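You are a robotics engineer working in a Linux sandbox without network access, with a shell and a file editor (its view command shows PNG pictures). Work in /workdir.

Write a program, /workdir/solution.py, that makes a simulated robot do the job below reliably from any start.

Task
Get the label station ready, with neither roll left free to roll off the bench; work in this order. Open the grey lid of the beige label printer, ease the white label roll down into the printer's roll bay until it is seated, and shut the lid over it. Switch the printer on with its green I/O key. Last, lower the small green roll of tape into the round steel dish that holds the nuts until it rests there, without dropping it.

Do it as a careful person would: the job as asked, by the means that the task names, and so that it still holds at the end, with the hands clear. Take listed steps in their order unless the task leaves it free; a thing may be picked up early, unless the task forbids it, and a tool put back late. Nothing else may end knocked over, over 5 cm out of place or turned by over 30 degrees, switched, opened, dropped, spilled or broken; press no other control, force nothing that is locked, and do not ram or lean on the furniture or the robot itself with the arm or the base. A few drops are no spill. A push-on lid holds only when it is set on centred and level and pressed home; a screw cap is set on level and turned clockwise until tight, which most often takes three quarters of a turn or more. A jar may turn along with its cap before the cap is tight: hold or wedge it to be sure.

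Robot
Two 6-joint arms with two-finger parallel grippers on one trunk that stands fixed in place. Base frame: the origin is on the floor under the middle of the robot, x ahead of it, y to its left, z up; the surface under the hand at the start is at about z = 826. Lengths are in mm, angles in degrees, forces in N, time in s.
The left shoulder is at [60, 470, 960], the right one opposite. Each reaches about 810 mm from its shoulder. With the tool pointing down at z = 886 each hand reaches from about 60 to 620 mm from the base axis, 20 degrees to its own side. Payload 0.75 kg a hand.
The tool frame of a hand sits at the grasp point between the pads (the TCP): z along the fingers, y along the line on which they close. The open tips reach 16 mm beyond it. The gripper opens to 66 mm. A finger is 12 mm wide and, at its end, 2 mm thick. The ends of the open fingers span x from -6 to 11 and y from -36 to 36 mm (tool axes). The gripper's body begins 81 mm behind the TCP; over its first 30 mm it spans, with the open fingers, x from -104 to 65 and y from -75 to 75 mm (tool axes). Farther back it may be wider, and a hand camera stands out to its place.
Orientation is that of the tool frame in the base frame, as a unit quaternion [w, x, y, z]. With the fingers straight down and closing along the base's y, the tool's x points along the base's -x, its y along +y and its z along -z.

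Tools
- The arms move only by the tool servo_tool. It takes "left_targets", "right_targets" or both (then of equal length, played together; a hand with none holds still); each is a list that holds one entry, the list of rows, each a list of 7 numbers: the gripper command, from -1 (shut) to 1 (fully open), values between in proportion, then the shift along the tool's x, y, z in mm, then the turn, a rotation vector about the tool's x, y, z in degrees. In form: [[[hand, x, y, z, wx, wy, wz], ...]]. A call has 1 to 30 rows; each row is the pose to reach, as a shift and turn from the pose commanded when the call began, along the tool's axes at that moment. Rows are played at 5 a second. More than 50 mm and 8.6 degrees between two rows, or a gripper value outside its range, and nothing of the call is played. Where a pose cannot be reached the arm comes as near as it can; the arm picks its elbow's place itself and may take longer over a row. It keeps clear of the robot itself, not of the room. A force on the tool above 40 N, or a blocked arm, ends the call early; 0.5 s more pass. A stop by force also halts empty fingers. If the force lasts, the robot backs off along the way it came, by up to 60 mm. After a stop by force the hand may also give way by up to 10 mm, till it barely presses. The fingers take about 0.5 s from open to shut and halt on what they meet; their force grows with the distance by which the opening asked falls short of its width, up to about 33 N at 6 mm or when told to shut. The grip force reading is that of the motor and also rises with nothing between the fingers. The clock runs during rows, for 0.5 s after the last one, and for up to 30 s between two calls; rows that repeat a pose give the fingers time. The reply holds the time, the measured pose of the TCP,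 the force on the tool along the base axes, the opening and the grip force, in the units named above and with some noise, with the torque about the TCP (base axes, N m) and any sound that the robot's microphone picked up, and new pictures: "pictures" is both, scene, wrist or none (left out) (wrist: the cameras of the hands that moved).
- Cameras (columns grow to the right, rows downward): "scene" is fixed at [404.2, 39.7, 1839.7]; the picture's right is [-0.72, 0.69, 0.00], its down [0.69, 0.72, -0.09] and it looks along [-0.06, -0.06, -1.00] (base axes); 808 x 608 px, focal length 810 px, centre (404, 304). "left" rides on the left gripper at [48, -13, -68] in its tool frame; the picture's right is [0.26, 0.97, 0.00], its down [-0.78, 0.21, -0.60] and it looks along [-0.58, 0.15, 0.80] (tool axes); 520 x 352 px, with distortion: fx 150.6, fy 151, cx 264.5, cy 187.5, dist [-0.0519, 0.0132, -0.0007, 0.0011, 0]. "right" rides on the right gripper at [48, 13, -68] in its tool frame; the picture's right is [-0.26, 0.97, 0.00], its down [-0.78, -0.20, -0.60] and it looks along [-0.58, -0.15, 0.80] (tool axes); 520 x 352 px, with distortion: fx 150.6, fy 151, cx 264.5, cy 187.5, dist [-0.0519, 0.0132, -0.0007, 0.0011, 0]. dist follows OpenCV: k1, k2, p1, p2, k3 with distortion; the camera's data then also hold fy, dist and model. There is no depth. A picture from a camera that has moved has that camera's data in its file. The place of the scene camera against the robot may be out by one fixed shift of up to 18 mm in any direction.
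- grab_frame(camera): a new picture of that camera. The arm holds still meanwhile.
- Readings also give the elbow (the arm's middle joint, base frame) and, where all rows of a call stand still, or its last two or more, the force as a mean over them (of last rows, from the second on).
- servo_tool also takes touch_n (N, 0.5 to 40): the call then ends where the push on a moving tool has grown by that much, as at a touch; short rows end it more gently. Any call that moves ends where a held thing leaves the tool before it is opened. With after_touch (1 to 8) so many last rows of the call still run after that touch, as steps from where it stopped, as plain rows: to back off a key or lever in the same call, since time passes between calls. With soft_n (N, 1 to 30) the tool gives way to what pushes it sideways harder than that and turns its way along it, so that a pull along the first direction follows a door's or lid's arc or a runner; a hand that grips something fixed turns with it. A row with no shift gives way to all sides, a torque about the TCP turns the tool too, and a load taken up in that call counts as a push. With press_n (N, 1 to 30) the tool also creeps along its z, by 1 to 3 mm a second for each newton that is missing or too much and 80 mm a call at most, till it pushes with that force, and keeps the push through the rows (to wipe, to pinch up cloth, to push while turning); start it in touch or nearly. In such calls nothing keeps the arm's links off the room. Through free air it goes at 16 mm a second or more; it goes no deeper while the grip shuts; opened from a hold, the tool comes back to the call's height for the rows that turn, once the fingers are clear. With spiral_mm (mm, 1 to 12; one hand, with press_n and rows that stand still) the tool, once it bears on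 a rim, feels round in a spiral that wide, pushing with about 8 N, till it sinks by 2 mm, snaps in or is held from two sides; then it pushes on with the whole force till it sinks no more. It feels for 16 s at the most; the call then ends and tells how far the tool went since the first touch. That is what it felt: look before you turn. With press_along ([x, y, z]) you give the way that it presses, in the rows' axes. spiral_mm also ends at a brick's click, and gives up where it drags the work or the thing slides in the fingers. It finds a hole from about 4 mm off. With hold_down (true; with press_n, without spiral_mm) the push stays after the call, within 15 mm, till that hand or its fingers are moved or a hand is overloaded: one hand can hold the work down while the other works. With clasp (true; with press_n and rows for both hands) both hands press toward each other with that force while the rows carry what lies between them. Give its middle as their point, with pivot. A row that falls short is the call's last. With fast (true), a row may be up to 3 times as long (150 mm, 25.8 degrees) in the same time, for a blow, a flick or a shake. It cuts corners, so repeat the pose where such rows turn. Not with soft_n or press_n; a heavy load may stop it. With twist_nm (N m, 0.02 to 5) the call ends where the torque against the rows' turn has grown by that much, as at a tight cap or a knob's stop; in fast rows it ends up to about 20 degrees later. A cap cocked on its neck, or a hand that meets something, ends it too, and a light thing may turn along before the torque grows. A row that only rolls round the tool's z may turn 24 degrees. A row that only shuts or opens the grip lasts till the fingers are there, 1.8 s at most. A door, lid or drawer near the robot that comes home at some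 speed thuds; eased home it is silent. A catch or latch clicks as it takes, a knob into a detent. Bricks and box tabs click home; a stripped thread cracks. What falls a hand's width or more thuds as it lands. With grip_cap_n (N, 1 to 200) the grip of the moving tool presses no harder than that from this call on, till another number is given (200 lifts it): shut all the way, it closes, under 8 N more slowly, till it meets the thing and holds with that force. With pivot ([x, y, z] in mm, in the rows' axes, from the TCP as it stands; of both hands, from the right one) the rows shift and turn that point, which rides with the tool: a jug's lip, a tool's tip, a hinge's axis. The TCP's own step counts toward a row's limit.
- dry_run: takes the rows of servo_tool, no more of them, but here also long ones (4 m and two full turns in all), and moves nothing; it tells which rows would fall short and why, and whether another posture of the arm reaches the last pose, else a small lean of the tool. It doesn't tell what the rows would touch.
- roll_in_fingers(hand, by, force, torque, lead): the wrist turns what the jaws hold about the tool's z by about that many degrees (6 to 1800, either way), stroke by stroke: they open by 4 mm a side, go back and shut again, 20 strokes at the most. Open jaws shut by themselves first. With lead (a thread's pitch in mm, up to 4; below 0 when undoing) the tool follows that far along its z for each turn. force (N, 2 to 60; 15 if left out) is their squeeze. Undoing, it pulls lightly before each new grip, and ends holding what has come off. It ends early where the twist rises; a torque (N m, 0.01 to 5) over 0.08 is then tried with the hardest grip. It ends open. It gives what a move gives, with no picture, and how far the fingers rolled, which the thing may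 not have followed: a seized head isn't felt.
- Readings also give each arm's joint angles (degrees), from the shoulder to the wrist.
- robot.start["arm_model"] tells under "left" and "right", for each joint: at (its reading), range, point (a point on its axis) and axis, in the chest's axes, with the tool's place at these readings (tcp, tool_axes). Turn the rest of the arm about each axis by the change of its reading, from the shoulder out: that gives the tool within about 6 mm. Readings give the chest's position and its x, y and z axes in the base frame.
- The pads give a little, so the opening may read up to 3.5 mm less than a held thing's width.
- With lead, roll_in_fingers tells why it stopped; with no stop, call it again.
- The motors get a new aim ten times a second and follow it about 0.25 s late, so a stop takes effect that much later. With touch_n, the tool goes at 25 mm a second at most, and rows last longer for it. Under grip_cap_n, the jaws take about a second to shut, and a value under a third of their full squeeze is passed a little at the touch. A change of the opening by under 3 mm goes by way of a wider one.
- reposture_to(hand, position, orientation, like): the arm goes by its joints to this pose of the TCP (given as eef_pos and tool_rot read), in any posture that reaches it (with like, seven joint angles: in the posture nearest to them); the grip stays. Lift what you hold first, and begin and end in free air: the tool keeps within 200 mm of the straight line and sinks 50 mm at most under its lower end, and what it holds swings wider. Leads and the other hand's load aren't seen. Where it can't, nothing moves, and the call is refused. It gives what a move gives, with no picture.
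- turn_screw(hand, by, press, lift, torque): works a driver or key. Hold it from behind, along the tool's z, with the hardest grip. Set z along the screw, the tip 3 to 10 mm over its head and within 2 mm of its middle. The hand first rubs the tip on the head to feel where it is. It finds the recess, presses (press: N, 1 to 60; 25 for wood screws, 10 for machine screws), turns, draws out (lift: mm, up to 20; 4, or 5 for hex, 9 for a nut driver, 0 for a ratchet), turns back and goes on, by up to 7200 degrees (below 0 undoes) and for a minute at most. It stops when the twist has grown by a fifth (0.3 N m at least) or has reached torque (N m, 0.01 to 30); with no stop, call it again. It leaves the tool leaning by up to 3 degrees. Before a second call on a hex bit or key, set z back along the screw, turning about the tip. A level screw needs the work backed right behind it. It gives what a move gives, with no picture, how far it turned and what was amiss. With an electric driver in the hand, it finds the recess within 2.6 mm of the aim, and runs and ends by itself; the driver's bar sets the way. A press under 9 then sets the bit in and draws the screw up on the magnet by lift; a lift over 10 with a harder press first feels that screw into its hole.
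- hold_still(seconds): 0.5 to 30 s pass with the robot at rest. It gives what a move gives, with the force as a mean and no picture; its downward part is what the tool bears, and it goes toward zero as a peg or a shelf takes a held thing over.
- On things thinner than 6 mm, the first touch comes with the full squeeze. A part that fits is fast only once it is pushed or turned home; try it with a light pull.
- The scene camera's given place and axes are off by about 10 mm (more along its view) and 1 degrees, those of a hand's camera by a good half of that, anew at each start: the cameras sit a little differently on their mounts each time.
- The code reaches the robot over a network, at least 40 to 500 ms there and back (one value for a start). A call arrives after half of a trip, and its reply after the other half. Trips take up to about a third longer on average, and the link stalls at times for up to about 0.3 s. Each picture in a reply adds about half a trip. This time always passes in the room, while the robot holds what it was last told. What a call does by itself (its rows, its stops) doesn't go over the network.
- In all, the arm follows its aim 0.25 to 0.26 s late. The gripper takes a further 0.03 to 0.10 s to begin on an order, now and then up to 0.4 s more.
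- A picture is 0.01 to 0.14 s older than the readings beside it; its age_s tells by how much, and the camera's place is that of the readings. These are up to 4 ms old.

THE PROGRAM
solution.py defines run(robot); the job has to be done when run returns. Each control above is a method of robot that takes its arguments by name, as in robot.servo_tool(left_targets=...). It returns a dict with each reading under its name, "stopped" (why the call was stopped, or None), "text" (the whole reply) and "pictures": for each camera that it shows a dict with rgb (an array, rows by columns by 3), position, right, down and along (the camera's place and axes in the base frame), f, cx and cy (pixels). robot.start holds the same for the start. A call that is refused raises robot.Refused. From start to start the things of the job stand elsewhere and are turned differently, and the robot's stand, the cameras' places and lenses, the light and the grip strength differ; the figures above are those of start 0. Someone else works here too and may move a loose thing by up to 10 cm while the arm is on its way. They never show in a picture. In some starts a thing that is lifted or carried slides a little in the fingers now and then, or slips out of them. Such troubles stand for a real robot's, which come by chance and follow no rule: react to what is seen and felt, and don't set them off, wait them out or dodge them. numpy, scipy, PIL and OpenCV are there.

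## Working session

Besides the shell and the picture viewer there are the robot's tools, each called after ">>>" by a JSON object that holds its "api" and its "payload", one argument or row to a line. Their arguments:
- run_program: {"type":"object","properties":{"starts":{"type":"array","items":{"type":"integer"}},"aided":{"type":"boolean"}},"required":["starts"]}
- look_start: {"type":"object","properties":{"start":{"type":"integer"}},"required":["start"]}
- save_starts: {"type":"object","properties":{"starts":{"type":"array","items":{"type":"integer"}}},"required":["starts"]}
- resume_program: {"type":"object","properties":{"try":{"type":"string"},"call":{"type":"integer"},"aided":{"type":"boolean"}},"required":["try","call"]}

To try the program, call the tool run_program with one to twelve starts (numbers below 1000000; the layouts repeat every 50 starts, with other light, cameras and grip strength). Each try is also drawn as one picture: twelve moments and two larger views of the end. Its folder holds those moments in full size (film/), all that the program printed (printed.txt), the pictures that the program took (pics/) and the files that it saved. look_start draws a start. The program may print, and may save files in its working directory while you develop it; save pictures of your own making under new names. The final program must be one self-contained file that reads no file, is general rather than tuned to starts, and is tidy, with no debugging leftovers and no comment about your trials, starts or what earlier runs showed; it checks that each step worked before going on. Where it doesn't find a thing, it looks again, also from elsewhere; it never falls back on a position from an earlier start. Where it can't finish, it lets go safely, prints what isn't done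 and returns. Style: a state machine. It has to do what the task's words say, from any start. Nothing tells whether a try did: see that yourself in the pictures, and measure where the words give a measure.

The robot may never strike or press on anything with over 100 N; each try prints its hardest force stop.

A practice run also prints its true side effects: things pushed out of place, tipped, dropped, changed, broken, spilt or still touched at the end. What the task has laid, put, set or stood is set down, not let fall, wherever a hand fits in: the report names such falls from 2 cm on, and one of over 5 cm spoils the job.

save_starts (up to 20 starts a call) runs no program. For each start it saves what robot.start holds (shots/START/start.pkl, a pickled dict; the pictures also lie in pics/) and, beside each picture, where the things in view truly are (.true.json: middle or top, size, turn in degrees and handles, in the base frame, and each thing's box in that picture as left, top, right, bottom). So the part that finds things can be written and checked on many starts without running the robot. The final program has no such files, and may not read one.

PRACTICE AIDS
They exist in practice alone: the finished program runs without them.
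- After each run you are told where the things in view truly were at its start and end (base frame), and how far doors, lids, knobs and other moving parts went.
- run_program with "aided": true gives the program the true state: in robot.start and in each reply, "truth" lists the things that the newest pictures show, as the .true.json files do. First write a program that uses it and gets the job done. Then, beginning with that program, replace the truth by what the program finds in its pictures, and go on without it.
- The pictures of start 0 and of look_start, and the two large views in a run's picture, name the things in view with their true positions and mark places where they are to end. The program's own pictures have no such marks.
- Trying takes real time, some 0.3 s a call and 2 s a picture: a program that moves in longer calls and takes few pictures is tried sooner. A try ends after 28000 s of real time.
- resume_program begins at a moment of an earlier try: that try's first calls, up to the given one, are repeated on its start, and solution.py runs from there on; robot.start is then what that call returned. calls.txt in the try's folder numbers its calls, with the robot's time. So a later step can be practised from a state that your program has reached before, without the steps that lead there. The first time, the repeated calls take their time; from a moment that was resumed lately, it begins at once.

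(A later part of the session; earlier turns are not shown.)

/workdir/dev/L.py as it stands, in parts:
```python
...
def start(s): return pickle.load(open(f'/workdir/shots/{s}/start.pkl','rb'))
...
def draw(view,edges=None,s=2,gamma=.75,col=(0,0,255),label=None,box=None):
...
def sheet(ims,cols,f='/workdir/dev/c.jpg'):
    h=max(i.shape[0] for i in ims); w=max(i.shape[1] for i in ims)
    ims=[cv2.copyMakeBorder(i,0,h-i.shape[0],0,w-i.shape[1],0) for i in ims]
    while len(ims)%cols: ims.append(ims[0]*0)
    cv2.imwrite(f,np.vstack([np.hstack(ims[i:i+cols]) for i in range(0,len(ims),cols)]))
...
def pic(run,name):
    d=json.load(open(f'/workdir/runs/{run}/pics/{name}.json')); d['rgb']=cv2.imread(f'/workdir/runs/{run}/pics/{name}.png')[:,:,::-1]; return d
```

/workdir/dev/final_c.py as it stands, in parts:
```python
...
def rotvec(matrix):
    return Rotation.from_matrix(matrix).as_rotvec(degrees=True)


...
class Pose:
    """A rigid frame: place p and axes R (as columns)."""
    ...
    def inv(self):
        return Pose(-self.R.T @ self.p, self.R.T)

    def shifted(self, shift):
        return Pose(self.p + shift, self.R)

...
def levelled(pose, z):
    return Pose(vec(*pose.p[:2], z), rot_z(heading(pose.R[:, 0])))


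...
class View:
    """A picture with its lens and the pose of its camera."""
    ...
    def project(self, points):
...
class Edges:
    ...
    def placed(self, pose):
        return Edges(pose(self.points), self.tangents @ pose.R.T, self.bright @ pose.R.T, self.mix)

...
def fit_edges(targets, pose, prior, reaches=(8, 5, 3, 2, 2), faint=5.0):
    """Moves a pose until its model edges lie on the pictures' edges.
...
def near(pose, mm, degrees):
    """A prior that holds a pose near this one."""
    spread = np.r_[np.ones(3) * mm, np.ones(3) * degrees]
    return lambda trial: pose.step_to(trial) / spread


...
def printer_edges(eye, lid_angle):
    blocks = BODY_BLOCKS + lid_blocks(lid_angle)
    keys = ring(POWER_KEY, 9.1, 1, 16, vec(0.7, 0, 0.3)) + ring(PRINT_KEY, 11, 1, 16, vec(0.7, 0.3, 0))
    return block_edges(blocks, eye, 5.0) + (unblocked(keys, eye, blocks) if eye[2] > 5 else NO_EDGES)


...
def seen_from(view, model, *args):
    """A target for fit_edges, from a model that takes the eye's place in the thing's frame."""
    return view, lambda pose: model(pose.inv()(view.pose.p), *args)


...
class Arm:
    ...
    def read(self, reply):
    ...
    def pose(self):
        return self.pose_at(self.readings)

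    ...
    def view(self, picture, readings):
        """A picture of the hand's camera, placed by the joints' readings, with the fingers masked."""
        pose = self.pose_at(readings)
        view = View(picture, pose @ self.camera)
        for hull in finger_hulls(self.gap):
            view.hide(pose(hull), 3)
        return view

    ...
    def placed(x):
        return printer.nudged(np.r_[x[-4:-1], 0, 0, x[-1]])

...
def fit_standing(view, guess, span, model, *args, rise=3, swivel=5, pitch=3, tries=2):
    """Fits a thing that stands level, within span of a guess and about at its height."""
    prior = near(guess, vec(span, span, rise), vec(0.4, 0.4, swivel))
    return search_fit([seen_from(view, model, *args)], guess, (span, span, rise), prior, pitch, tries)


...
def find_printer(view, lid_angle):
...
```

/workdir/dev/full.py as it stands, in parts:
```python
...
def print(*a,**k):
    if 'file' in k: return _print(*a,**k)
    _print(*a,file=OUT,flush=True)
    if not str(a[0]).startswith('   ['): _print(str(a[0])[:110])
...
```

```bash
cd /workdir; cat src/70_eyes.py src/80_job.py src/90_run.py
```

```text
# ---------------------------------------------------------------- looking about

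LOOKOUTS = (vec(300, 60, 1120), vec(280, 260, 1100))
SIDES = 5


class Eyes:
    """Takes pictures, and finds the things in them."""

    def __init__(self, robot, arms, world):
        self.robot, self.arms, self.world = robot, arms, world
        self.scene_correction, self.passed_over = Pose(), 0

    def scene(self):
        view = View(self.robot.grab_frame(camera="scene")["pictures"]["scene"])
        view.pose = self.scene_correction @ view.pose
        return view

    def views(self, first):
        """A view of the scene camera, a new one, and then the hands' views from over the bench."""
        yield first
        yield self.scene()
        for arm in self.arms:
            for place in LOOKOUTS:
                lookout = Pose(place * vec(1, -arm.side, 1), pointing(25 * arm.side, 70))
                arm.travel(arm.solve(lookout, arm.home), self.world.shapes())
                view = arm.look()
                arm.park(self.world.shapes())
                yield view

    def find(self, name, finder, first):
        for view in self.views(first):
            pose = finder(view)
            if pose:
                return pose
        raise Trouble(f"the {name} is not to be seen")

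    def look_round(self, arm, first):
        """Pictures of the printer from several sides, each with the joints' readings."""
        world, shots = self.world, []
        arm.grip(WIDE, wait=1)
        for joints in islice(vantage_points(arm, world.printer([10, 0, 0]), world.shapes()), first, first + SIDES):
            arm.travel(joints, world.shapes())
            shots.append((arm.picture(), arm.readings))
        arm.park(world.shapes())
        return shots

    def match(self, shots):
        """Finds the joints' offsets and the printer's pose with which each hand's pictures agree."""
        world = self.world
        guess = printer = levelled(world.printer, PANEL_Z)
        for arm in self.arms:
            arm.calibrate([picture for picture, _ in shots[arm]])
        for span, pitch, share in ((48, 4, 0.72), (15, 3, 0.66), (3, 3, 0.66)):
            sightings = []
            for arm in self.arms:
                for picture, readings in shots[arm]:
                    target = seen_from(arm.view(picture, readings), printer_edges, world.lid_angle)
                    fit = search_fit([target], printer, (span,) * 3, near(printer, max(span, 10), 4), pitch)
                    if fit.good(60, share) and (span > 3 or not differ(fit.pose, printer, 6)):
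                        sightings.append((arm, readings, arm.pose_at(readings).inv() @ fit.pose, fit.firmness))
            printer = calibrate_arms(self.arms, sightings, guess)
        if min(sum(arm is sighting[0] for sighting in sightings) for arm in self.arms) < 3:
            raise Trouble("the hands' cameras do not agree on the printer")
        world.printer = printer

    def calibrate(self):
        """Each hand looks at the printer; that tells where it, the hands and the cameras truly are.
        A further try looks from other sides."""
        world, first = self.world, self.passed_over
        self.passed_over += 2
        self.match({arm: self.look_round(arm, first) for arm in self.arms})
        view = self.scene()
        seen = find_printer(view, world.lid_angle) or best_of(
            [fit_standing(view, world.printer, 48, printer_edges, world.lid_angle, rise=36)], 40, 0.55)
        if not seen:
            raise Trouble("the scene camera does not make out the printer")
        self.scene_correction = world.printer @ seen.inv() @ self.scene_correction


def printer_from_above(view, known, lid_angle):
    """The printer's pose in the scene camera's view; the known one unless it has been moved."""
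    in_place = best_of([fit_standing(view, known, 6, printer_edges, lid_angle, rise=1)], 40, 0.7)
    seen = levelled(in_place or find_printer(view, lid_angle) or known, known.p[2])
    return seen if differ(seen, known, 3, 1) else known


def printer_near(view, known, lid_angle):
    """The printer's pose as a hand's view has it: the known one if too little of it is in sight to tell,
    and None if it is not there."""
    fit = search_fit([seen_from(view, printer_edges, lid_angle)], known, (10, 10, 10), near(known, 2, 0.4), pitch=2)
    if fit.good(30, 0.5):
        return fit.pose
    return known if fit.tried < 80 else None


def lid_from_above(view, printer, known):
    """The lid's angle in the scene camera's view. That is coarse, so the known angle stands as long as
    the view roughly agrees with it, and the view alone never tells that the lid is latched."""
    angles = np.arange(12, LID_STOP, 2) if lid_raised(view, printer) else np.arange(0, 72, 2)
    scores = lid_scores(view, printer, angles)
    agreeing = angles[scores > scores.max() - 0.1]
    return known if np.abs(agreeing - known).min() <= 8 else max(angles[scores.argmax()], LID_SHUT + 1)


def lid_near(view, printer, expected):
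    """The lid's angle in a hand's view; the farther from the expected one, the clearer it has to show."""
    angles = np.arange(max(expected - 20, 0), min(expected + 20, LID_STOP) + 1)
    fits = [fit_edges([seen_from(view, lid_outline, angle)], printer, near(printer, 2, 0.3), (5, 3, 2), 3)
            for angle in angles]
    shares = uniform_filter1d([fit.fitting / max(fit.tried, 30) for fit in fits], 3)
    return angles[np.argmax(shares - 0.01 * np.abs(angles - expected))]


def roll_near(view, known):
    """The label roll near its known pose, with x the way that it was; None if it is not there."""
    if known.p[2] > BENCH_Z + ROLL_HALF + 10:
        fit = fit_edges([seen_from(view, roll_edges, ANY)], known, near(known, 1.5, 1))
        return fit.pose if fit.good(20, 0.3) else None
    roll = best_of([fit_standing(view, known, 6, roll_edges, swivel=3)], 25, 0.8)
    yaws = heading(known.R[:, 0]) + vec(0, 45, 90, 135)
    roll = on_bench(roll or best_of(fit_roll(view, known.p, yaws, 24), 25, 0.55))
    if roll and upright(roll) and upright(known):
        return Pose(roll.p, known.R)
    return roll @ END_FOR_END if roll and roll.R[:, 0] @ known.R[:, 0] < 0 else roll


def tape_near(view, known):
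    tape = best_of([fit_standing(view, known, 24, tape_edges, pitch=2, tries=6)], 25, 0.55)
    return tape and Pose(vec(*tape.p[:2], (tape.p[2] + BENCH_Z + TAPE_HALF) / 2))


def dish_near(view, known):
    dish = best_of([fit_standing(view, known, 16, dish_edges, rise=6, pitch=2, tries=6)], 16, 0.58)
    return dish and Pose(vec(*dish.p[:2], (dish.p[2] + known.p[2]) / 2))


def held_near(arm, view, held, model, *args):
    """Where a held thing now is in the tool frame."""
    known = arm.pose @ held
    guesses = [known] + [arm.pose @ Pose(R=rot_y(swing)) @ held for swing in (-20, 20)]
    target = seen_from(view, model, *args)
    fits = [search_fit([target], guess, (9, 9, 9), near(guess, 6, 8), tries=3) for guess in guesses]
    pose = best_of(fits[:1], 25, 0.8) or best_of(fits, 20, 0.5)
    return arm.pose.inv() @ pose if pose else held


# ---------------------------------------------------------------- the job

LID_OPEN, LID_ENOUGH, LID_PRESSED = 94.0, 85.0, -3.0
VISITS, REVIEWS, REPEATS, SETBACKS = 12, 50, 5, 3
STEPS = ("open the lid", "seat the label roll", "shut the lid", "switch the printer on", "lay the tape in the dish")


class Job:
    """The state machine. Each state is a method that returns the next one; after each step, review
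    looks at the bench and finds from what it sees which step is due."""

    def __init__(self, robot):
        self.robot, self.world = robot, World()
        self.left, self.right = self.arms = [Arm(robot, name) for name in ("left", "right")]
        self.eyes = Eyes(robot, self.arms, self.world)
        self.done, self.calibrated, self.loaded, self.powered = 0, False, False, False
        # While a thing is carried: by which arm, its pose in the tool frame, the way to put it back
        # where it came from, and the state that sets it down.
        self.carrier = self.held = self.way_back = self.onward = None
        self.setbacks, self.missed = 0, set()

    def run(self):
        state, visits, troubles = self.find_station, Counter(), Counter()
        while state:
            visits[state] += 1
            worn_out = visits[state] > (REVIEWS if state in (self.review, self.recover) else VISITS)
            if worn_out or max(troubles.values(), default=0) > REPEATS:
                state = self.give_up
            try:
                state = state()
            except (Trouble, self.robot.Refused) as trouble:
                print(f"{state.__name__}: {trouble}")
                troubles[state, str(trouble)] += 1
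                state = self.recover

    # ------------------------------------------------ looking

    def overview(self):
        """Parks the arms and notes where the scene camera has the loose things."""
        world = self.world
        for arm in self.arms:
            arm.park(world.shapes())
        view = self.eyes.scene()
        if world.printer:
            world.printer = printer_from_above(view, world.printer, world.lid_angle)
        else:
            world.printer = self.eyes.find("printer", lambda v: find_printer(v, world.lid_angle), view)
        world.dish, world.tape = find_dish(view) or world.dish, find_tape(view)
        world.roll = None if self.loaded else find_roll(view, world.printer)
        return view

    def confirm(self, name, seen, known):
        """The pose in which a hand has seen a thing. The first time that it does not show where it was,
        any load is put back and it is looked for again; from then on the scene camera's word stands."""
        if not seen and name not in self.missed:
            self.missed.add(name)
            self.setbacks = SETBACKS
            raise Trouble(f"the {name} is not where it was")
        return seen or known

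    def printer_in(self, view):
        world = self.world
        return self.confirm("printer", printer_near(view, world.printer, world.lid_angle), world.printer)

    def find_station(self):
        self.overview()
        self.eyes.calibrate()
        self.calibrated = True
        return self.review

    def review(self):
        world, find, view = self.world, self.eyes.find, self.overview()
        world.lid_angle = lid_from_above(view, world.printer, world.lid_angle)
        if not self.loaded:
            self.done = int(world.lid_angle >= LID_ENOUGH)
            if not self.done:
                return self.open_lid
            if bay_filled(view, world.printer):
                world.roll = None
                return self.check_bay
            world.roll = world.roll or find("label roll", lambda v: find_roll(v, world.printer), view)
            return self.fetch_roll
        self.done = 2
        if world.lid_angle > LID_SHUT:
            return self.shut_lid
        self.done = 3
        if not (self.powered or display_lit(view, world.printer)):
            return self.switch_on
        self.done = 4
        world.dish = find("dish", find_dish, view)
        if not tape_in_dish(view, world.dish):
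            world.tape = world.tape or find("tape", find_tape, view)
            return self.fetch_tape
        print("The label station is ready.")
        return None

    # ------------------------------------------------ the lid

    def swing_lid(self, end):
        world, arm = self.world, self.left
        joints, style = plan_lid(world, arm, end)
        arm.grip(round_tab(world.printer, world.lid_angle, style, STAND_OFF)[1], wait=1)
        arm.travel(joints, world.shapes())
        view = arm.look()
        printer = self.printer_in(view)
        start = lid_near(view, printer, world.lid_angle)
        arm.go(round_tab(printer, start, style, STAND_OFF), round_tab(printer, start, style), pace=8)
        arm.settle(round_tab(printer, start, style)[0])
        clicks = arm.clicks
        arm.work(lid_arc(printer, start, end, style)[1:], pace=12)
        arm.work([round_tab(printer, max(end, 0), style, off) for off in (0, STAND_OFF)], pace=12)
        latched = end < 0 and arm.clicks > clicks
        world.lid_angle = 0 if latched else lid_near(arm.look(), printer, max(end - 2, 0))
        return self.review

    def open_lid(self):
        return self.swing_lid(LID_OPEN)

    def shut_lid(self):
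        return self.swing_lid(LID_PRESSED)

    # ------------------------------------------------ carrying

    def close_in(self, arm, known, see, way):
        """Brings the hand up to a thing along the first three stops of its way in, with a look at each.
        Returns where the thing was last seen, and whether the hand has got there."""
        for stage in range(3):
            arm.go(way(known)[stage], pace=12)
            seen = see(arm.look(), known)
            if not seen or differ(seen, known, 8, 10):
                print("A thing is not where it was; looking again.")
                arm.go(way(known)[0], pace=12, free=False)
                return seen, False
            known = seen
        arm.settle(way(known)[2][0])
        return known, True

    def lift(self, arm, gaps, way_back):
        """Shuts the fingers and lifts the thing a little. gaps is the range that tells of a proper hold."""
        arm.grip(SHUT)
        if not gaps[0] < arm.gap < gaps[1]:
            arm.opening = arm.gap
            arm.work(way_back, pace=6)
            raise Trouble("the fingers did not take hold")
        raised = arm.pose.shifted(25 * UP)
        self.carrier, self.way_back, self.setbacks = arm, (arm.solve(raised, arm.joints), way_back), 0
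        arm.load, arm.heavy = np.array([[*self.held.p, 45]]), self.onward != self.set_tape
        arm.go(raised, pace=8, free=False)

    def see_load(self, model, *args):
        """Checks that the load is still held, and sees how; returns the view with the load masked."""
        arm = self.carrier
        if not arm.holding:
            raise Trouble("the load has slipped out of the fingers")
        view = arm.look()
        self.held = held_near(arm, view, self.held, model, *args)
        return view

    def let_go(self, path, pace):
        arm = self.carrier
        arm.opening = arm.gap - 4
        arm.load = NO_LOAD
        arm.work(path, pace)

    # ------------------------------------------------ the label roll

    def fetch_roll(self):
        world = self.world
        try:
            joints, (arm, roll, dip) = plan_pinch(world, self.arms, world.roll)
        except Trouble:
            return self.shove_roll
        (self.right if arm is self.left else self.left).park(world.shapes())
        arm.grip(WIDE, wait=1)
        arm.travel(joints, world.shapes())
        roll, there = self.close_in(arm, roll, roll_near, lambda pose: into_core(arm, pose, dip))
        world.roll = roll
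        if not there:
            return self.fetch_roll if roll else self.review
        entry = into_core(arm, roll, dip)
        arm.go(*entry[3:], pace=5, free=False)
        closing = closing_on_wall(arm, roll, dip)
        arm.work(closing, pace=5)
        self.held, self.onward = pinched_roll(arm), self.seat_roll if arm is self.left else self.lay_roll
        self.lift(arm, (PINCH_GAP - 6, PINCH_GAP + 5), (entry + closing)[::-1])
        world.roll = None
        self.see_load(roll_edges, ANY)
        return self.onward

    def shove_roll(self):
        """Pushes the roll a little way along the bench, out of a spot where no hand can pinch it."""
        world = self.world
        for arm in self.arms:
            arm.park(world.shapes())
        joints, (arm, *push) = plan_shove(world, self.arms)
        arm.grip(SHUT, wait=1)
        arm.travel(joints, world.shapes())
        roll, there = self.close_in(arm, world.roll, roll_near, lambda pose: shoving(pose, *push))
        if there:
            arm.work(shoving(roll, *push)[3:], pace=4)
        return self.review

    def lay_roll(self):
        """Lays the held roll on the bench, turned so that the left hand can take it."""
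        world, arm = self.world, self.carrier
        joints, (roll, dip) = plan_handover(world, arm, self.held, self.left)
        arm.travel(joints, world.shapes())
        self.see_load(roll_edges, ANY)
        path = laying_down(arm, self.held, roll, dip)
        arm.go(path[0][0], path[1][0], pace=6, free=False)
        world.roll = roll
        self.let_go(path[1:], pace=5)
        return self.review

    def seat_roll(self):
        world, arm = self.world, self.left
        arm.travel(plan_bay(world, arm, self.held), world.shapes())
        view = self.see_load(roll_edges, ANY)
        view.hide(Drum(arm.pose @ self.held @ LYING, ROLL_RADIUS, ROLL_HALF).corners(), 3)
        printer = self.printer_in(view)
        deepest = into_bay(arm, self.held)
        over = printer @ deepest.shifted(50 * UP)
        arm.go(over, pace=10)
        arm.settle(over)
        arm.go(printer @ deepest, pace=5, free=False)
        if differ(arm.pose, printer @ deepest, 9):
            raise Trouble("the label roll does not go down into the bay")
        path = [(printer @ pose, gap) for pose, gap in letting_down(arm, deepest)[1:]]
        self.let_go(path + [(path[-1][0].shifted(printer.R @ vec(0, 20, 40)), WIDE)], pace=4)
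        return self.check_bay

    def check_bay(self):
        world, arm, views = self.world, self.left, []
        for joints in islice(vantage_points(arm, world.printer([BAY_X, 0, 0]), world.shapes()), 4):
            arm.travel(joints, world.shapes())
            view = arm.look()
            view.pose = world.printer @ self.printer_in(view).inv() @ view.pose
            views.append(view)
            roll = find_roll_in_bay(views, world.printer) if len(views) > 1 else None
            if roll:
                self.loaded = roll.p[2] < SEATED.p[2] + 4.5 and tilt_of(roll) < 7.5 and abs(roll.R[0, 0]) < 0.3
                if self.loaded:
                    break
                print("The label roll is not seated.")
                world.roll = world.printer @ roll
                return self.fetch_roll if tilt_of(roll) > 25 else self.press_roll
        return self.review

    def press_roll(self):
        """Presses down the high end of a roll that has stuck on its way into the bay."""
        world, arm = self.world, self.left
        top = high_end_first(world.roll)([10 - ROLL_HALF, 0, ROLL_RADIUS])
        depth = np.clip(top[2] - world.printer(SEATED.p)[2] - ROLL_RADIUS + 3, 3, 20)
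        joints, axes = plan_press(world, arm, top)
        arm.grip(SHUT, wait=1)
        arm.travel(joints, world.shapes())
        over, close, touching = (pose for pose, _ in onto_point(top, axes))
        arm.go(close, touching.shifted(-depth * UP), close, over, pace=5, free=False)
        return self.check_bay

    # ------------------------------------------------ the power key

    def switch_on(self):
        world, arm = self.world, self.left
        joints, axes = plan_press(world, arm, world.printer(POWER_KEY))
        arm.grip(SHUT, wait=1)
        arm.travel(joints, world.shapes())
        view = arm.look()
        printer = self.printer_in(view)
        self.powered = display_lit(view, printer)
        if self.powered:
            return self.review
        over, close, touching = (pose for pose, _ in onto_point(printer(POWER_KEY), axes))
        arm.go(close, pace=8)
        arm.settle(close, within=1)
        clicks = arm.clicks
        for depth in (2, 4, 7, 10):
            if arm.clicks == clicks:
                arm.go(touching.shifted(-depth * UP), pace=4, free=False)
        arm.go(close, over, pace=8, free=False)
        self.powered = display_lit(arm.look(), printer)
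        return self.review

    # ------------------------------------------------ the tape

    def fetch_tape(self):
        world = self.world
        joints, (arm, axes, hand) = plan_tape(world, self.arms)
        arm.grip(TAPE_WIDE, wait=1)
        arm.travel(joints, world.shapes())
        tape, there = self.close_in(arm, world.tape, tape_near, lambda pose: onto_tape(pose, axes, hand))
        world.tape = tape
        if not there:
            return self.fetch_tape if tape else self.review
        path = onto_tape(tape, axes, hand)
        arm.work(path[3:], pace=5)
        self.held, self.onward = arm.pose.inv() @ tape, self.set_tape
        self.lift(arm, (TAPE_GAP - 7, TAPE_GAP + 3), path[::-1])
        world.tape = None
        self.see_load(tape_edges)
        return self.onward

    def set_tape(self):
        world, arm = self.world, self.carrier
        joints, yaw = plan_dish(world, arm, self.held)
        arm.travel(joints, world.shapes())
        view = self.see_load(tape_edges)
        view.hide(Drum(arm.pose @ self.held, TAPE_RADIUS, TAPE_HALF).corners(), 3)
        world.dish = self.confirm("dish", dish_near(view, world.dish), world.dish)
        resting = Pose(world.dish(RESTING_TAPE), rot_z(yaw)) @ self.held.inv()
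        arm.go(resting.shifted(10 * UP), pace=10)
        arm.settle(resting.shifted(10 * UP))
        arm.go(resting.shifted(-2 * UP), pace=4, free=False)
        clear = resting.shifted(1.5 * np.sign(self.held.p[1]) * resting.R[:, 1])
        self.let_go([(clear.shifted(rise * UP), TAPE_GAP + 10) for rise in (0, 20, 60)], pace=5)
        return self.review

    # ------------------------------------------------ when something goes wrong

    def draw_back(self, arm):
        """Takes an empty hand back the way that it points, and up, if it is close to anything."""
        arm.load = NO_LOAD
        for step in (-40 * arm.pose.R[:, 2] + 10 * UP, 40 * UP):
            if arm.clearance(arm.joints, arm.gap, self.world.shapes()) < 20:
                with suppress(Trouble, self.robot.Refused):
                    arm.follow(arm.pose.shifted(step), pace=8, free=False)

    def recover(self):
        for arm in self.arms:
            arm.read(self.robot.hold_still(seconds=0.5))
            if arm.holding:
                if arm.clearance(arm.joints, arm.gap, self.world.shapes(), arm.load) < 10:
                    arm.follow(arm.pose.shifted(40 * UP), pace=8, free=False)
                self.setbacks += 1
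                return self.onward if self.setbacks < SETBACKS else self.put_back
            self.draw_back(arm)
        return self.review if self.calibrated else self.find_station

    def put_back(self):
        """Sets the load down where it was taken from."""
        arm, (joints, path) = self.carrier, self.way_back
        arm.travel(joints, self.world.shapes())
        arm.follow(path[0][0], pace=6, free=False)
        self.let_go(path, pace=5)
        return self.review

    def give_up(self):
        for arm in self.arms:
            with suppress(Trouble, self.robot.Refused):
                if arm.holding:
                    self.put_back()
                self.draw_back(arm)
                arm.park(self.world.shapes())
        print("Not done: " + "; ".join(STEPS[self.done:]) + ".")


def run(robot):
    Job(robot).run()
```

```bash
cd /workdir; cat dev/L.py; echo ------; cat dev/t74.py; echo ------; cat dev/t69.py; echo -----; cat dev/t50.py; echo ----; cat dev/ed.py; echo; cat dev/mk.sh; echo ----; cat runs/038_start46/diag.txt | cut -c1-220 | head -90
```

```text
import glob,pickle,json,sys
for _f in sorted(glob.glob('/workdir/src/[0-8]*.py')): exec(compile(open(_f).read(),_f,'exec'))
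np.set_printoptions(precision=2,suppress=True,linewidth=200)
def q2R(q): return Rotation.from_quat([q[1],q[2],q[3],q[0]]).as_matrix()
def truth(s):
    T={}
    for c in ['left','right','scene']:
        for t in json.load(open(f'/workdir/shots/{s}/pics/000_{c}.true.json'))['things']: T[t['name']]=t
    return T
def start(s): return pickle.load(open(f'/workdir/shots/{s}/start.pkl','rb'))
def toolpose(r,h): return Pose(r[h+'_eef_pos'],q2R(r[h+'_tool_rot']))
def draw(view,edges=None,s=2,gamma=.75,col=(0,0,255),label=None,box=None):
    o=(255*(view.rgb[:,:,::-1]/255.)**gamma).astype(np.uint8)
    o[view.hidden>0]=(o[view.hidden>0]*[1,.7,.7]).astype(np.uint8)
    x0,y0,x1,y1=box or (0,0,o.shape[1],o.shape[0])
    o=cv2.warpAffine(o,np.array([[s,0,(.5-x0)*s-.5],[0,s,(.5-y0)*s-.5]]),(int((x1-x0)*s),int((y1-y0)*s)),flags=cv2.INTER_CUBIC)
    for e,c in zip(edges if isinstance(edges,list) else [edges],[col,(0,255,0),(255,0,255),(255,255,0)]):
        if e is None or not len(e): continue
        for p in (view.project(e.points if isinstance(e,Edges) else e)+.5-[x0,y0])*s-.5:
            if np.all(np.abs(p)<5000): cv2.circle(o,tuple(np.round(p*8).astype(int)),8,c,-1,cv2.LINE_AA,3)
    if label is not None: cv2.putText(o,str(label),(5,16),0,.5,(0,255,255),1)
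    return o
def sheet(ims,cols,f='/workdir/dev/c.jpg'):
    h=max(i.shape[0] for i in ims); w=max(i.shape[1] for i in ims)
    ims=[cv2.copyMakeBorder(i,0,h-i.shape[0],0,w-i.shape[1],0) for i in ims]
    while len(ims)%cols: ims.append(ims[0]*0)
    cv2.imwrite(f,np.vstack([np.hstack(ims[i:i+cols]) for i in range(0,len(ims),cols)]))
def tview(r,h):
    v=View(r['pictures'][h]); v.pose=toolpose(r,h).inv()@v.pose; return v
def wview(r,h,mount):
    v=tview(r,h); t=toolpose(r,h); v.pose=t@mount@v.pose
    for hull in finger_hulls(r[h+'_finger_gap']): v.hide(t(hull),3)
    return v
class Replay:
    """feeds logged replies to Arm objects"""
    def __init__(s,run,cal=True):
        s.log=pickle.load(open(f'/workdir/runs/{run}/log.pkl','rb')); s.start=s.log[0][2]
        s.arms={h:Arm(s,h) for h in('left','right')}
        for h,a in s.arms.items():
            if cal: a.calibrate([r['pictures'][h] for n,kw,r in s.log if n=='grab_frame' and kw['camera']==h][:4])
        s.T={}
    def grab_frame(s,camera): return s.cur
    def __iter__(s):
        for i,(n,kw,r) in enumerate(s.log):
            s.cur=r
            for k in r.get('truth') or []: s.T[k['name']]=k
            if 'left_eef_pos' in r:
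                for h,a in s.arms.items():
                    before=a.joints; a.read(r); a.moved=np.where(np.abs(a.joints-before)>.2,np.sign(a.joints-before),getattr(a,'moved',np.zeros(6)))
                    if n=='reposture_to' and kw['hand']==h: a.command=Pose(kw['position'],q2R(kw['orientation']))
                    elif n=='servo_tool' and h+'_targets' in kw:
                        row=kw[h+'_targets'][0][-1]; a.command=a.command@Pose(row[1:4],turn(row[4:]))
                        if r['stopped']: a.command=a.read_pose
            yield i,n,kw,r
    def printer(s): return Pose(np.array(s.T['printer lid']['pivot'])-HINGE)
def looks(run):
    """yields (i,state,camera,view,replay,printer) for all pictures after calibration"""
    import re
    c=pickle.load(open('/workdir/dev/cals.pkl','rb'))[run]; rp=Replay(run,False); P=Pose(*c['printer'])
    for h,(o,p,R) in c['arms'].items(): rp.arms[h].offsets=o; rp.arms[h].camera=Pose(p,R)
    st=[(int(k),n) for n,k in re.findall(r'== (\w+) \[(\d+)\]',open(f'/workdir/runs/{run}/diag.txt').read())]
    for i,n,kw,r in rp:
        s=[n_ for k,n_ in st if k<i]
        if n=='grab_frame' and s and s[-1]!='find_station':
            cam=kw['camera']
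            if cam=='scene': v=View(r['pictures'][cam]); v.pose=Pose(*c['corr'])@v.pose
            else: v=rp.arms[cam].look()
            yield i,s[-1],cam,v,rp,P
def cal_runs(): return sorted(pickle.load(open('/workdir/dev/cals.pkl','rb')))
def mkview(rgb,hidden,focal,centre,dist,pose):
    v=View.__new__(View); v.rgb=rgb.astype(np.float32); v.hidden=hidden; v.focal=focal; v.centre=centre; v.dist=dist; v.pose=Pose(*pose); return v
def pic(run,name):
    d=json.load(open(f'/workdir/runs/{run}/pics/{name}.json')); d['rgb']=cv2.imread(f'/workdir/runs/{run}/pics/{name}.png')[:,:,::-1]; return d
------
exec(open('dev/L.py').read())
import os
run='037_start46'; names=sorted(n[:-4] for n in os.listdir(f'runs/{run}/pics') if n.endswith('scene.png'))
TP=Pose([355,95,903]); v=View(pic(run,names[2])); P=find_printer(v,0); corr=TP@P.inv(); print('\ncamera',TP.inv()(corr(v.pose.p)))
ims=[]
for n in names[3:8]+names[-1:]:
    v=View(pic(run,n)); v.pose=corr@v.pose
    A=np.arange(0,106,2); sc=lid_scores(v,TP,A)
    print(n,'raised',lid_raised(v,TP),[round(float(brightness(v,TP,c,s))) for c,s in (((45,-54,-1),(4,4)),((45,54,-1),(4,4)),((45,0,-1),(2,35)))],'best',A[sc.argmax()],sc.max().round(2),'above(92)',lid_from_above(v,TP,92)); print('   ',sc[::3])
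    c=v.project(TP([90,0,0])); ims.append(draw(v,[lid_outline(TP.inv()(v.pose.p),A[sc.argmax()]).placed(TP)],s=2,label=n,box=(int(c[0])-130,int(c[1])-130,int(c[0])+130,int(c[1])+130)))
sheet(ims,3)
------
exec(open('dev/L.py').read())
import os,time
from multiprocessing import Pool
cv2.setNumThreads(1)
_b=best_of
def best_of(f,p,sh):
    info.append(f); return _b(f,p,sh)
def one(run):
    global info; info=[]
    names=sorted(n[:-4] for n in os.listdir(f'runs/{run}/pics') if n.endswith('scene.png'))[2:11]
    P0=find_printer(View(pic(run,names[0])),0); TP=levelled(P0,903); corr=TP@P0.inv(); o=run[4:]
    for n in names[1:]:
        v=View(pic(run,n)); v.pose=corr@v.pose; info=[]
        lid=lid_from_above(v,TP,92) if lid_raised(v,TP) else 0
        P=printer_from_above(v,TP,lid); f=info[0][0]
        o+=f' | {lid} {f.fitting/f.tried:.2f} {np.linalg.norm(TP.step_to(f.pose)[:2]):.1f}{"" if P is TP else " CHANGED"}'
    # believed pose is wrong by 15 / 40 mm
    for d in ((15,0,0),(0,15,0),(-40,10,0)):
        P=printer_from_above(v,TP.shifted(vec(*d)),lid); o+=f' moved:{np.linalg.norm(TP.step_to(P)[:2]):.1f}'
    return o
runs=sorted(d.split('/')[-1] for a in sys.argv[1:] for d in glob.glob(f'runs/{a}_start*'))
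with Pool(2) as p: print('\n'.join(p.map(one,runs)))
-----
exec(open('dev/L.py').read())
import time
from multiprocessing import Pool
cv2.setNumThreads(1)
_b=best_of
def best_of(f,p,sh):
    r=sorted([round(x.fitting/max(x.tried,p),2) for x in f])[::-1]; info.append(r[:4]); return _b(f,p,sh)
def ratio(view, printer, centre, spans):
    part, panel = (patch(view, printer @ Pose(at), size) for at, size in ((centre, spans), (vec(-14, 0, -1), (1, 50))))
    return round(float(np.median(part)/np.median(panel)),2)
def one(s):
    global info; info=[]
    T=truth(s); v=View(start(s)['pictures']['scene']); t=time.time(); TP=Pose(np.array(T['printer lid']['pivot'])-HINGE)
    P=find_printer(v,0)
    o=f'{s} P {None if P is None else np.round(TP.step_to(P)[[0,1,2,5]])} {info[-1][:2]}'
    if P is not None: v.pose=TP@P.inv()@v.pose
    r=find_roll(v,TP); t_=T['label roll']
    o+=f" | R {None if r is None else (np.round(r.p-t_['centre'])[:2],round((heading(r.R[:,0])-t_['yaw']+90)%180-90))} {info[-1][0]}"
    r=find_tape(v); o+=f" | T {None if r is None else np.round(r.p-T['insulating tape']['centre'])} {info[-1][:2]}"
    r=find_dish(v); o+=f" | D {None if r is None else np.round(r.p-T['parts dish']['top']-28*UP)[:2]} {info[-1][0]}"
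    if r is not None:
        f=fit_standing(v, Pose(r(RESTING_TAPE)), 39, tape_edges, rise=6); o+=f' in {f.fitting}'
    sc=lid_scores(v,TP,np.arange(0,40,2)); ag=np.arange(0,40,2)[sc>sc.max()-.05]
    o+=f" | lid {[ratio(v,TP,vec(100,y,-1),(35,2)) for y in (-54,54)]} {ag.min()}..{ag.max()} lit {display_lit(v,TP)}"
    return o
ss=[int(a) for a in sys.argv[1:]] or sorted(int(d.split('/')[-1]) for d in glob.glob('/workdir/shots/*') if int(d.split('/')[-1])>=100)
with Pool(2) as p: print('\n'.join(p.map(one,ss)))
----
def sub(f,old,new,count=1):
    p='/workdir/src/'+f+'.py'; s=open(p).read()
    assert old in s, (f,old[:60]); open(p,'w').write(s.replace(old,new) if count==0 else s.replace(old,new,count))
def cut(f,a,b,new):
    p='/workdir/src/'+f+'.py'; s=open(p).read(); i=s.index(a); j=len(s) if b is None else s.index(b,i)
    open(p,'w').write(s[:i]+new+s[j:])

#!/bin/sh
cd /workdir; cat src/[0-8]*.py dev/H.py dev/S.py "$@" > solution.py; python3 -c "import solution"
----
== find_station [0] t0 lid -0.0 roll [ -11. -195.  -39.] yaw 109.0 tilt 0 tape [298.0, -231.0, 835.0] 0
  find_dish 57/72 [521.2 -97.3 868. ]
  find_tape 79/80 [ 320.7 -223.2  837.4] [22.7  7.8  2.4]
  find_roll 60/100 None 
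== review [38] t89 lid -0.0 roll [ -11. -195.  -39.] yaw 109.0 tilt 0 tape [298.0, -231.0, 835.0] 0
  find_dish 61/72 [ 492.7 -110.3  868. ]
  find_tape 79/80 [ 295.  -234.9  837.2] [-3.  -3.9  2.2]
  find_roll 64/100 [ 341.3 -100.9  864. ] [-2.7 -0.9  0. ] yaw 1.3 tilt -0.0/0
  lid above 0.0 known 0.0 true -0.0
== open_lid [39] t89 lid -0.0 roll [ -11. -195.  -39.] yaw 109.0 tilt 0 tape [298.0, -231.0, 835.0] 0
  printer_near [ 1.3 -4.9 -1.2 -0.4  0.  -0.6] err [-1.9 -1.6 -0.8 -0.4  0.   0.1]
  lid near 0.0 expected 0.0 true -0.0
  work [50] miss [ 1.4  1.1  3.1 -0.2 -0.3  0.3] gap 38.6 lid 94.1 roll [ -11. -195.  -39.] yaw 109.0 tilt 0 tape [298.0, -231.0, 835.0] 0
  work [51] miss [-0.9 -0.1  0.1  0.1 -0.3 -0.1] gap 56.6 lid 92.9 roll [ -11. -195.  -39.] yaw 109.0 tilt 0 tape [298.0, -231.0, 835.0] 0
  lid near 93.0 expected 92.0 true 92.9
== review [52] t155 lid 92.9 roll [ -11. -195.  -39.] yaw 109.0 tilt 0 tape [298.0, -231.0, 835.0] 0
  find_dish 61/72 [ 492.7 -110.3  868. ]
  find_tape 79/80 [ 295.  -234.9  837.3] [-3.  -3.9  2.3]
  find_roll 64/100 [ 341.4 -100.9  864. ] [-2.6 -0.9  0. ] yaw 1.2 tilt -0.0/0
  lid above 18 known 93.0 true 92.9
== open_lid [57] t163 lid 92.9 roll [ -11. -195.  -39.] yaw 109.0 tilt 0 tape [298.0, -231.0, 835.0] 0
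  printer_near [10.5 -2.1  0.5 -0.  -0.4 -0.8] err [-3.1  1.6  0.8 -0.  -0.4 -0.3]
  lid near 24 expected 18 true 92.9
  work [63] miss [ 0.2  0.5  2.6  0.  -0.3  0.2] gap 37.5 lid 101.8 roll [ -11. -195.  -39.] yaw 109.0 tilt 0 tape [298.0, -231.0, 835.0] 0
  work [64] miss [-1.2 -0.7 -1.9  0.2  0.1  0. ] gap 56.3 lid 102.7 roll [ -11. -195.  -39.] yaw 109.0 tilt 0 tape [298.0, -231.0, 835.0] 0
  lid near 102.0 expected 92.0 true 102.7
== review [65] t192 lid 102.7 roll [ -11. -195.  -39.] yaw 109.0 tilt 0 tape [298.0, -231.0, 835.0] 0
  find_dish 60/72 [ 492.5 -110.3  868. ]
  find_tape 79/80 [ 295.  -234.9  837.2] [-3.  -3.9  2.2]
  find_roll 64/100 [ 341.4 -100.9  864. ] [-2.6 -0.9  0. ] yaw 1.2 tilt -0.0/0
  lid above 4 known 102.0 true 102.7
== open_lid [70] t200 lid 102.7 roll [ -11. -195.  -39.] yaw 109.0 tilt 0 tape [298.0, -231.0, 835.0] 0
  printer_near [ 8.4 -0.2  3.3  0.4  0.  -0.3] err [-5.2  3.5  3.7  0.4  0.   0.2]
  lid near 2 expected 4 true 102.7
  work [80] miss [ 0.4  0.7  3.6 -0.2 -0.6  0.3] gap 38.2 lid 102.7 roll [ -11. -195.  -39.] yaw 109.0 tilt 0 tape [298.0, -231.0, 835.0] 0
  work [81] miss [-1.2  0.3  2.1 -0.1 -0.1  0.1] gap 57.1 lid 102.7 roll [ -11. -195.  -39.] yaw 109.0 tilt 0 tape [298.0, -231.0, 835.0] 0
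  lid near 99.0 expected 92.0 true 102.7
== review [82] t235 lid 102.7 roll [ -11. -195.  -39.] yaw 109.0 tilt 0 tape [298.0, -231.0, 835.0] 0
  find_dish 59/72 [ 492.7 -110.3  868. ]
  find_tape 79/80 [ 295.  -234.9  837.2] [-3.  -3.9  2.2]
  find_roll 64/100 [ 341.4 -100.9  864. ] [-2.6 -0.9  0. ] yaw 1.2 tilt -0.0/0
  lid above 4 known 99.0 true 102.7
== give_up [87] t242 lid 102.7 roll [ -11. -195.  -39.] yaw 109.0 tilt 0 tape [298.0, -231.0, 835.0] 0
Not done: open the lid; seat the label roll; shut the lid; switch the printer on; lay the tape in the dish.
END lid 102.7 roll [ -11. -195.  -39.] yaw 109.0 tilt 0 tape [298.0, -231.0, 835.0] 0
```

```bash
cd /workdir; cat > dev/t75.py <<'EOF'
exec(open('dev/L.py').read())
import os
run='037_start46'; names=sorted(n[:-4] for n in os.listdir(f'runs/{run}/pics') if n.endswith('scene.png'))
print(names)
_b=best_of
def best_of(f,p,sh):
    print('   fits',[(x.fitting,x.tried,np.round(x.pose.p).tolist()) for x in sorted(f,key=lambda x:-x.fitting/max(x.tried,80))[:3]]); return _b(f,p,sh)
TP=Pose([355,95,903]); v=View(pic(run,names[2])); P=find_printer(v,0); print(P.p,rotvec(P.R)); corr=TP@P.inv()
ims=[]
c=v.project(P([80,0,0])); box=(int(c[0])-110,int(c[1])-110,int(c[0])+110,int(c[1])+110)
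ims.append(draw(v,[printer_edges(P.inv()(v.pose.p),0).placed(P)],s=4,box=box))
v=View(pic(run,names[4])); Q=find_printer(v,93); print(Q and (Q.p,rotvec(Q.R)))
ims.append(draw(v,[printer_edges(P.inv()(v.pose.p),93).placed(P)]+([printer_edges(Q.inv()(v.pose.p),93).placed(Q)] if Q else []),s=4,box=box))
sheet(ims,2)
EOF
python dev/t75.py
```

```text
['000_scene', '005_scene', '050_scene', '051_scene', '073_scene', '087_scene', '108_scene', '128_scene', '149_scene', '169_scene', '188_scene', '207_scene', '226_scene', '245_scene', '264_scene', '282_scene']
   fits [(142, 200, [378.0, 111.0, 914.0]), (81, 221, [350.0, 120.0, 904.0]), (64, 198, [661.0, 13.0, 901.0])]
[378.11 111.25 914.38] [-0.29 -0.08 -0.88]
   fits [(257, 278, [368.0, 116.0, 942.0]), (114, 274, [426.0, 111.0, 915.0]), (105, 277, [430.0, 110.0, 914.0])]
(array([367.73, 115.69, 942.13]), array([ 0.68, -0.21, -0.14]))
```

View /workdir/dev/c.jpg

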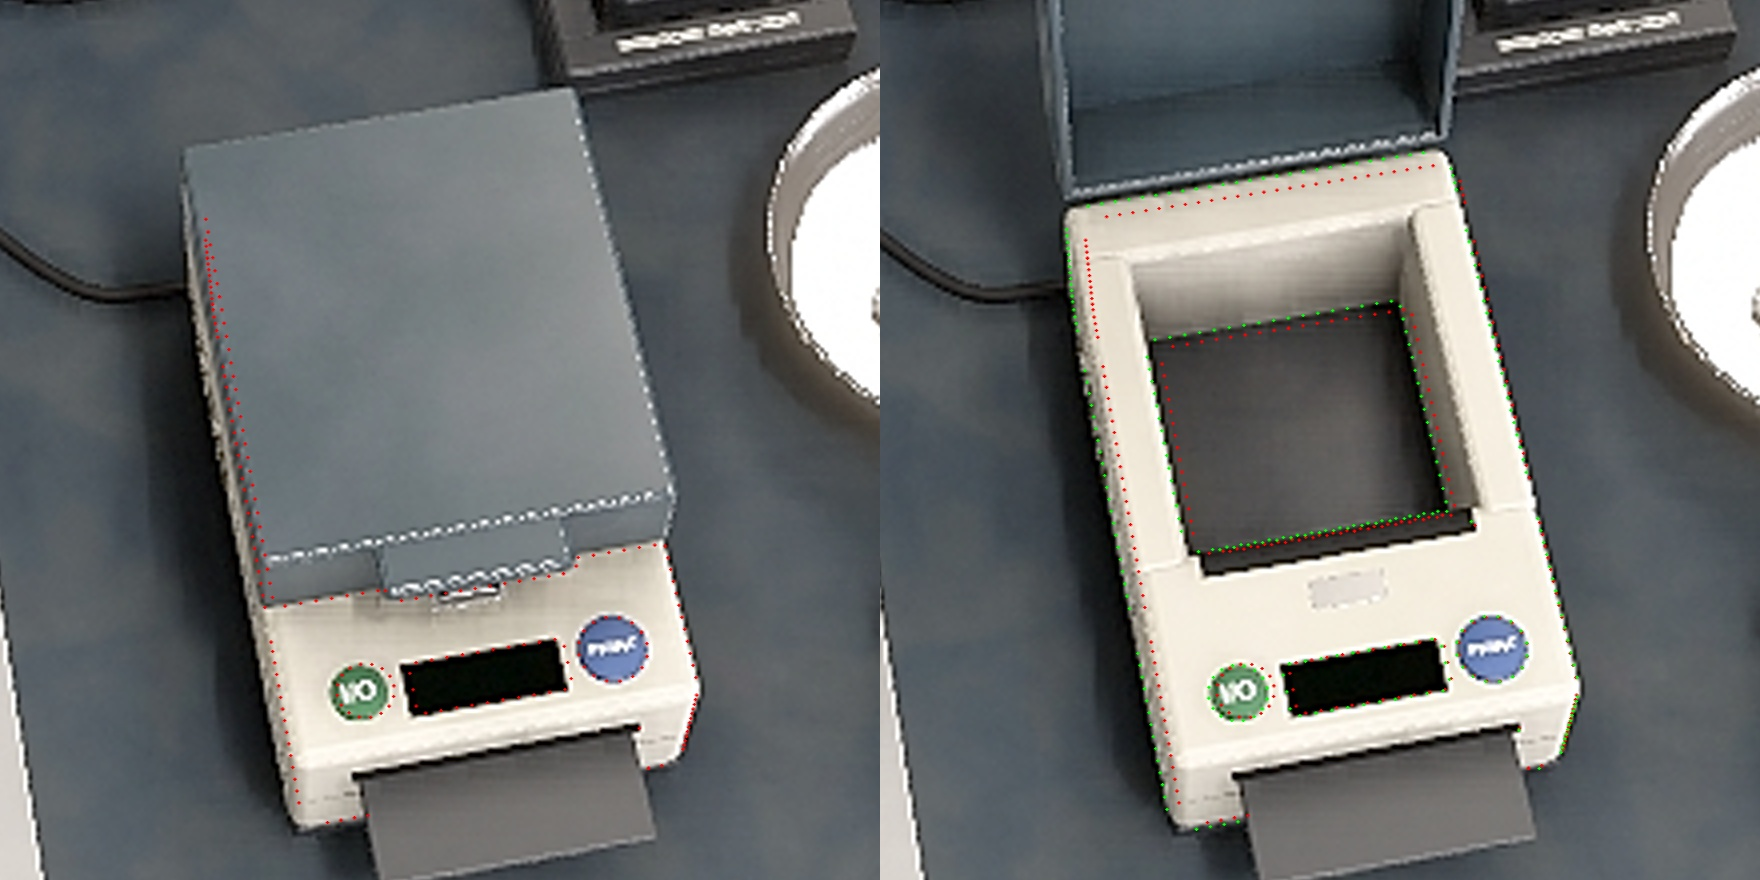

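```bash
cd /workdir; cat > dev/t76.py <<'EOF'
exec(open('dev/L.py').read())
import os,time
from multiprocessing import Pool
cv2.setNumThreads(1)
def slid(view, pose, z):
    ray = pose.p - view.pose.p
    return levelled(pose.shifted(ray * (z - pose.p[2]) / ray[2]), z)
def one(s):
    v=View(start(s)['pictures']['scene']) if isinstance(s,int) else View(pic(s,'000_scene'))
    P=find_printer(v,0)
    if P is None: return f'{s} None'
    t=seen_from(v,printer_edges,0)
    f0=fit_edges([t],P,near(P,1,.2),(2,))
    o=f'{s} z0 {P.p[2]-903:5.1f} {f0.fitting/f0.tried:.2f} |'
    for dz in range(-60,61,15):
        g=slid(v,P,903+dz); f=fit_standing(v,g,6,printer_edges,0,rise=6)
        o+=f' {f.pose.p[2]-903:4.0f}:{f.fitting/f.tried:.2f}'
    return o
ss=['037_start44','037_start45','037_start46','037_start47','037_start48','037_start49']+sorted(int(d.split('/')[-1]) for d in glob.glob('/workdir/shots/*') if int(d.split('/')[-1])>=100)
with Pool(2) as p: R=p.map(one,ss)
open('dev/t76.txt','w').write('\n'.join(R))
print('\n'.join(R[:40]))
EOF
time python dev/t76.py; nproc
```

```text
037_start44 z0   7.1 0.97 |  -57:0.69  -40:0.76   -8:0.89    2:0.97    6:0.96    9:0.96   11:0.96   18:0.96   53:0.53
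037_start45 z0  26.0 0.98 |  -59:0.53  -31:0.61   13:0.82   19:0.98   23:0.98   25:0.98   28:0.97   30:0.98   33:0.97
037_start46 z0  11.7 0.71 |  -59:0.47  -36:0.57  -22:0.64   -5:0.65    7:0.79   36:0.98   39:0.98   41:0.97   44:0.97
037_start47 z0   6.4 0.99 |  -52:0.76  -32:0.89  -16:0.86    1:0.99    5:0.99    9:0.99   15:0.99   38:0.85   54:0.75
037_start48 z0  13.3 0.98 |  -55:0.69  -29:0.87  -20:0.89    5:0.98   11:0.98   14:0.98   18:0.98   25:0.97   53:0.81
037_start49 z0  19.5 0.98 |  -61:0.58  -41:0.59  -24:0.69    8:0.89   13:0.90   20:0.98   22:0.98   24:0.98   51:0.78
100 z0  19.9 0.97 |  -57:0.64  -41:0.67  -26:0.79  -10:0.80   11:0.94   20:0.97   24:0.97   29:0.97   40:0.76
101 z0   6.5 0.96 |  -43:0.58  -32:0.65    2:0.98    4:0.97    6:0.98    8:0.90    9:0.89   11:0.89   56:0.54
102 z0  23.9 0.97 |  -57:0.61  -42:0.62  -26:0.66   -6:0.79   21:0.97   24:0.97   25:0.97   26:0.97   46:0.76
103 z0  19.4 0.87 |  -60:0.45  -29:0.52  -18:0.56   12:0.83   18:0.87   19:0.87   21:0.86   24:0.78   26:0.84
104 z0  18.9 0.91 |  -60:0.61  -42:0.63  -28:0.58   15:0.90   18:0.89   19:0.89   20:0.90   22:0.92   59:0.76
105 z0   7.2 0.95 |  -51:0.57  -42:0.58    4:0.93    6:0.95    7:0.95    8:0.92    9:0.92    9:0.89   59:0.58
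106 z0   3.4 0.86 |  -55:0.71  -32:0.80  -27:0.81   -1:0.86    3:0.86    6:0.86   10:0.86   38:0.71   54:0.64
107 z0  19.7 1.00 |  -51:0.58  -37:0.72  -23:0.76   15:0.99   18:0.99   20:0.99   22:0.99   24:0.96   55:0.74
108 z0   4.1 1.00 |  -56:0.74  -40:0.83  -23:0.91   -6:1.00    3:1.00   10:0.98   22:0.98   41:0.80   57:0.78
109 z0  14.3 0.95 |  -56:0.60  -41:0.63  -21:0.72    6:0.97   12:0.95   15:0.95   17:0.95   20:0.95   27:0.93
110 z0   0.0 0.98 |  -39:0.80  -31:0.83   -6:0.97   -2:0.98   -0:0.98    3:0.98    7:0.97   37:0.72   55:0.63
111 z0   7.0 0.98 |  -51:0.67  -35:0.77   -3:0.91    4:0.98    6:0.98    8:0.98   10:0.98   12:0.97   50:0.62
112 z0  18.4 0.93 |  -59:0.57  -38:0.67  -27:0.73    8:0.87   15:0.93   19:0.93   20:0.93   22:0.93   49:0.79
113 z0   5.1 0.89 |  -55:0.56  -15:0.83   -2:0.97    3:0.89    5:0.89    7:0.89    9:0.97   11:0.95   52:0.64
114 z0   2.9 0.98 |  -38:0.88  -30:0.89   -4:0.98   -0:0.99    2:0.98    6:0.97   10:0.97   31:0.84   57:0.62
115 z0  30.9 0.98 |  -59:0.56  -45:0.56  -26:0.62   -2:0.80   29:0.98   30:0.99   32:0.99   33:0.98   36:0.98
116 z0  -6.9 0.76 |  -55:0.65  -38:0.61  -16:0.80   -9:0.77   -6:0.76   -2:0.76   20:0.55   37:0.57   56:0.42
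117 z0  -2.6 0.98 |  -51:0.70  -36:0.84  -11:0.91   -4:0.97   -2:0.98   -1:0.98    1:0.98   35:0.75   51:0.57
118 z0   4.9 0.93 |  -48:0.57  -41:0.62   -3:0.90   -0:0.92    4:0.94    7:0.83   10:0.83   12:0.83   55:0.45
119 z0  16.9 0.97 |  -56:0.61  -39:0.63  -21:0.78   11:0.95   16:0.97   17:0.97   19:0.97   21:0.97   55:0.76
120 z0  10.6 0.77 |  -59:0.65  -43:0.65  -26:0.65  -10:0.70    7:0.77   13:0.77   19:0.76   29:0.76   56:0.56
121 z0  20.0 0.94 |  -57:0.58  -42:0.57  -15:0.83    6:0.85   17:0.95   20:0.94   23:0.94   26:0.94   33:0.91
122 z0  11.2 0.70 |  -59:0.39  -43:0.42  -27:0.50    5:0.72    9:0.70   14:0.70   30:0.67   41:0.78   52:0.75
123 z0  -2.4 0.83 |  -56:0.68  -35:0.70  -13:0.87   -6:0.84   -2:0.83    2:0.82    7:0.83   40:0.53   59:0.48
124 z0   6.9 0.99 |  -59:0.66  -40:0.79  -23:0.81    3:0.99    6:0.99    8:0.99    9:0.99   15:0.95   51:0.73
125 z0   9.3 0.97 |  -54:0.54  -42:0.62    5:0.97    7:0.97    9:0.97   10:0.96   11:0.96   12:0.96   14:0.96
126 z0  21.7 0.97 |  -60:0.51  -44:0.55  -27:0.60    7:0.95   20:0.97   22:0.97   23:0.97   24:0.97   54:0.76
127 z0  20.6 0.95 |  -58:0.64  -42:0.71  -26:0.78   -5:0.80   16:0.95   20:0.95   24:0.94   28:0.93   33:0.90
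128 z0  17.1 0.97 |  -58:0.58  -42:0.66  -25:0.76   -9:0.87    9:0.98   18:0.97   25:0.97   35:0.96   54:0.79
129 z0   2.9 0.98 |  -50:0.76  -33:0.84   -9:0.91   -2:0.97    3:0.97    5:0.97    7:0.97   11:0.96   53:0.56
130 z0   5.1 0.97 |  -59:0.59  -41:0.74  -12:0.91    2:0.97    5:0.97    6:0.97    8:0.97   40:0.77   53:0.72
131 z0  27.9 0.97 |  -59:0.57  -40:0.61  -24:0.66   -6:0.78   24:0.98   27:0.96   29:0.97   30:0.97   32:0.97
132 z0  11.0 0.99 |  -57:0.56  -34:0.62    2:0.92    9:0.99   10:0.99   12:0.99   13:0.99   40:0.79   56:0.71
133 z0  22.9 0.80 |  -60:0.57  -46:0.60  -31:0.60  -16:0.58   19:0.78   23:0.80   25:0.81   27:0.81   55:0.60
2
real	6m0.409s
user	11m28.553s
sys	0m3.440s
```

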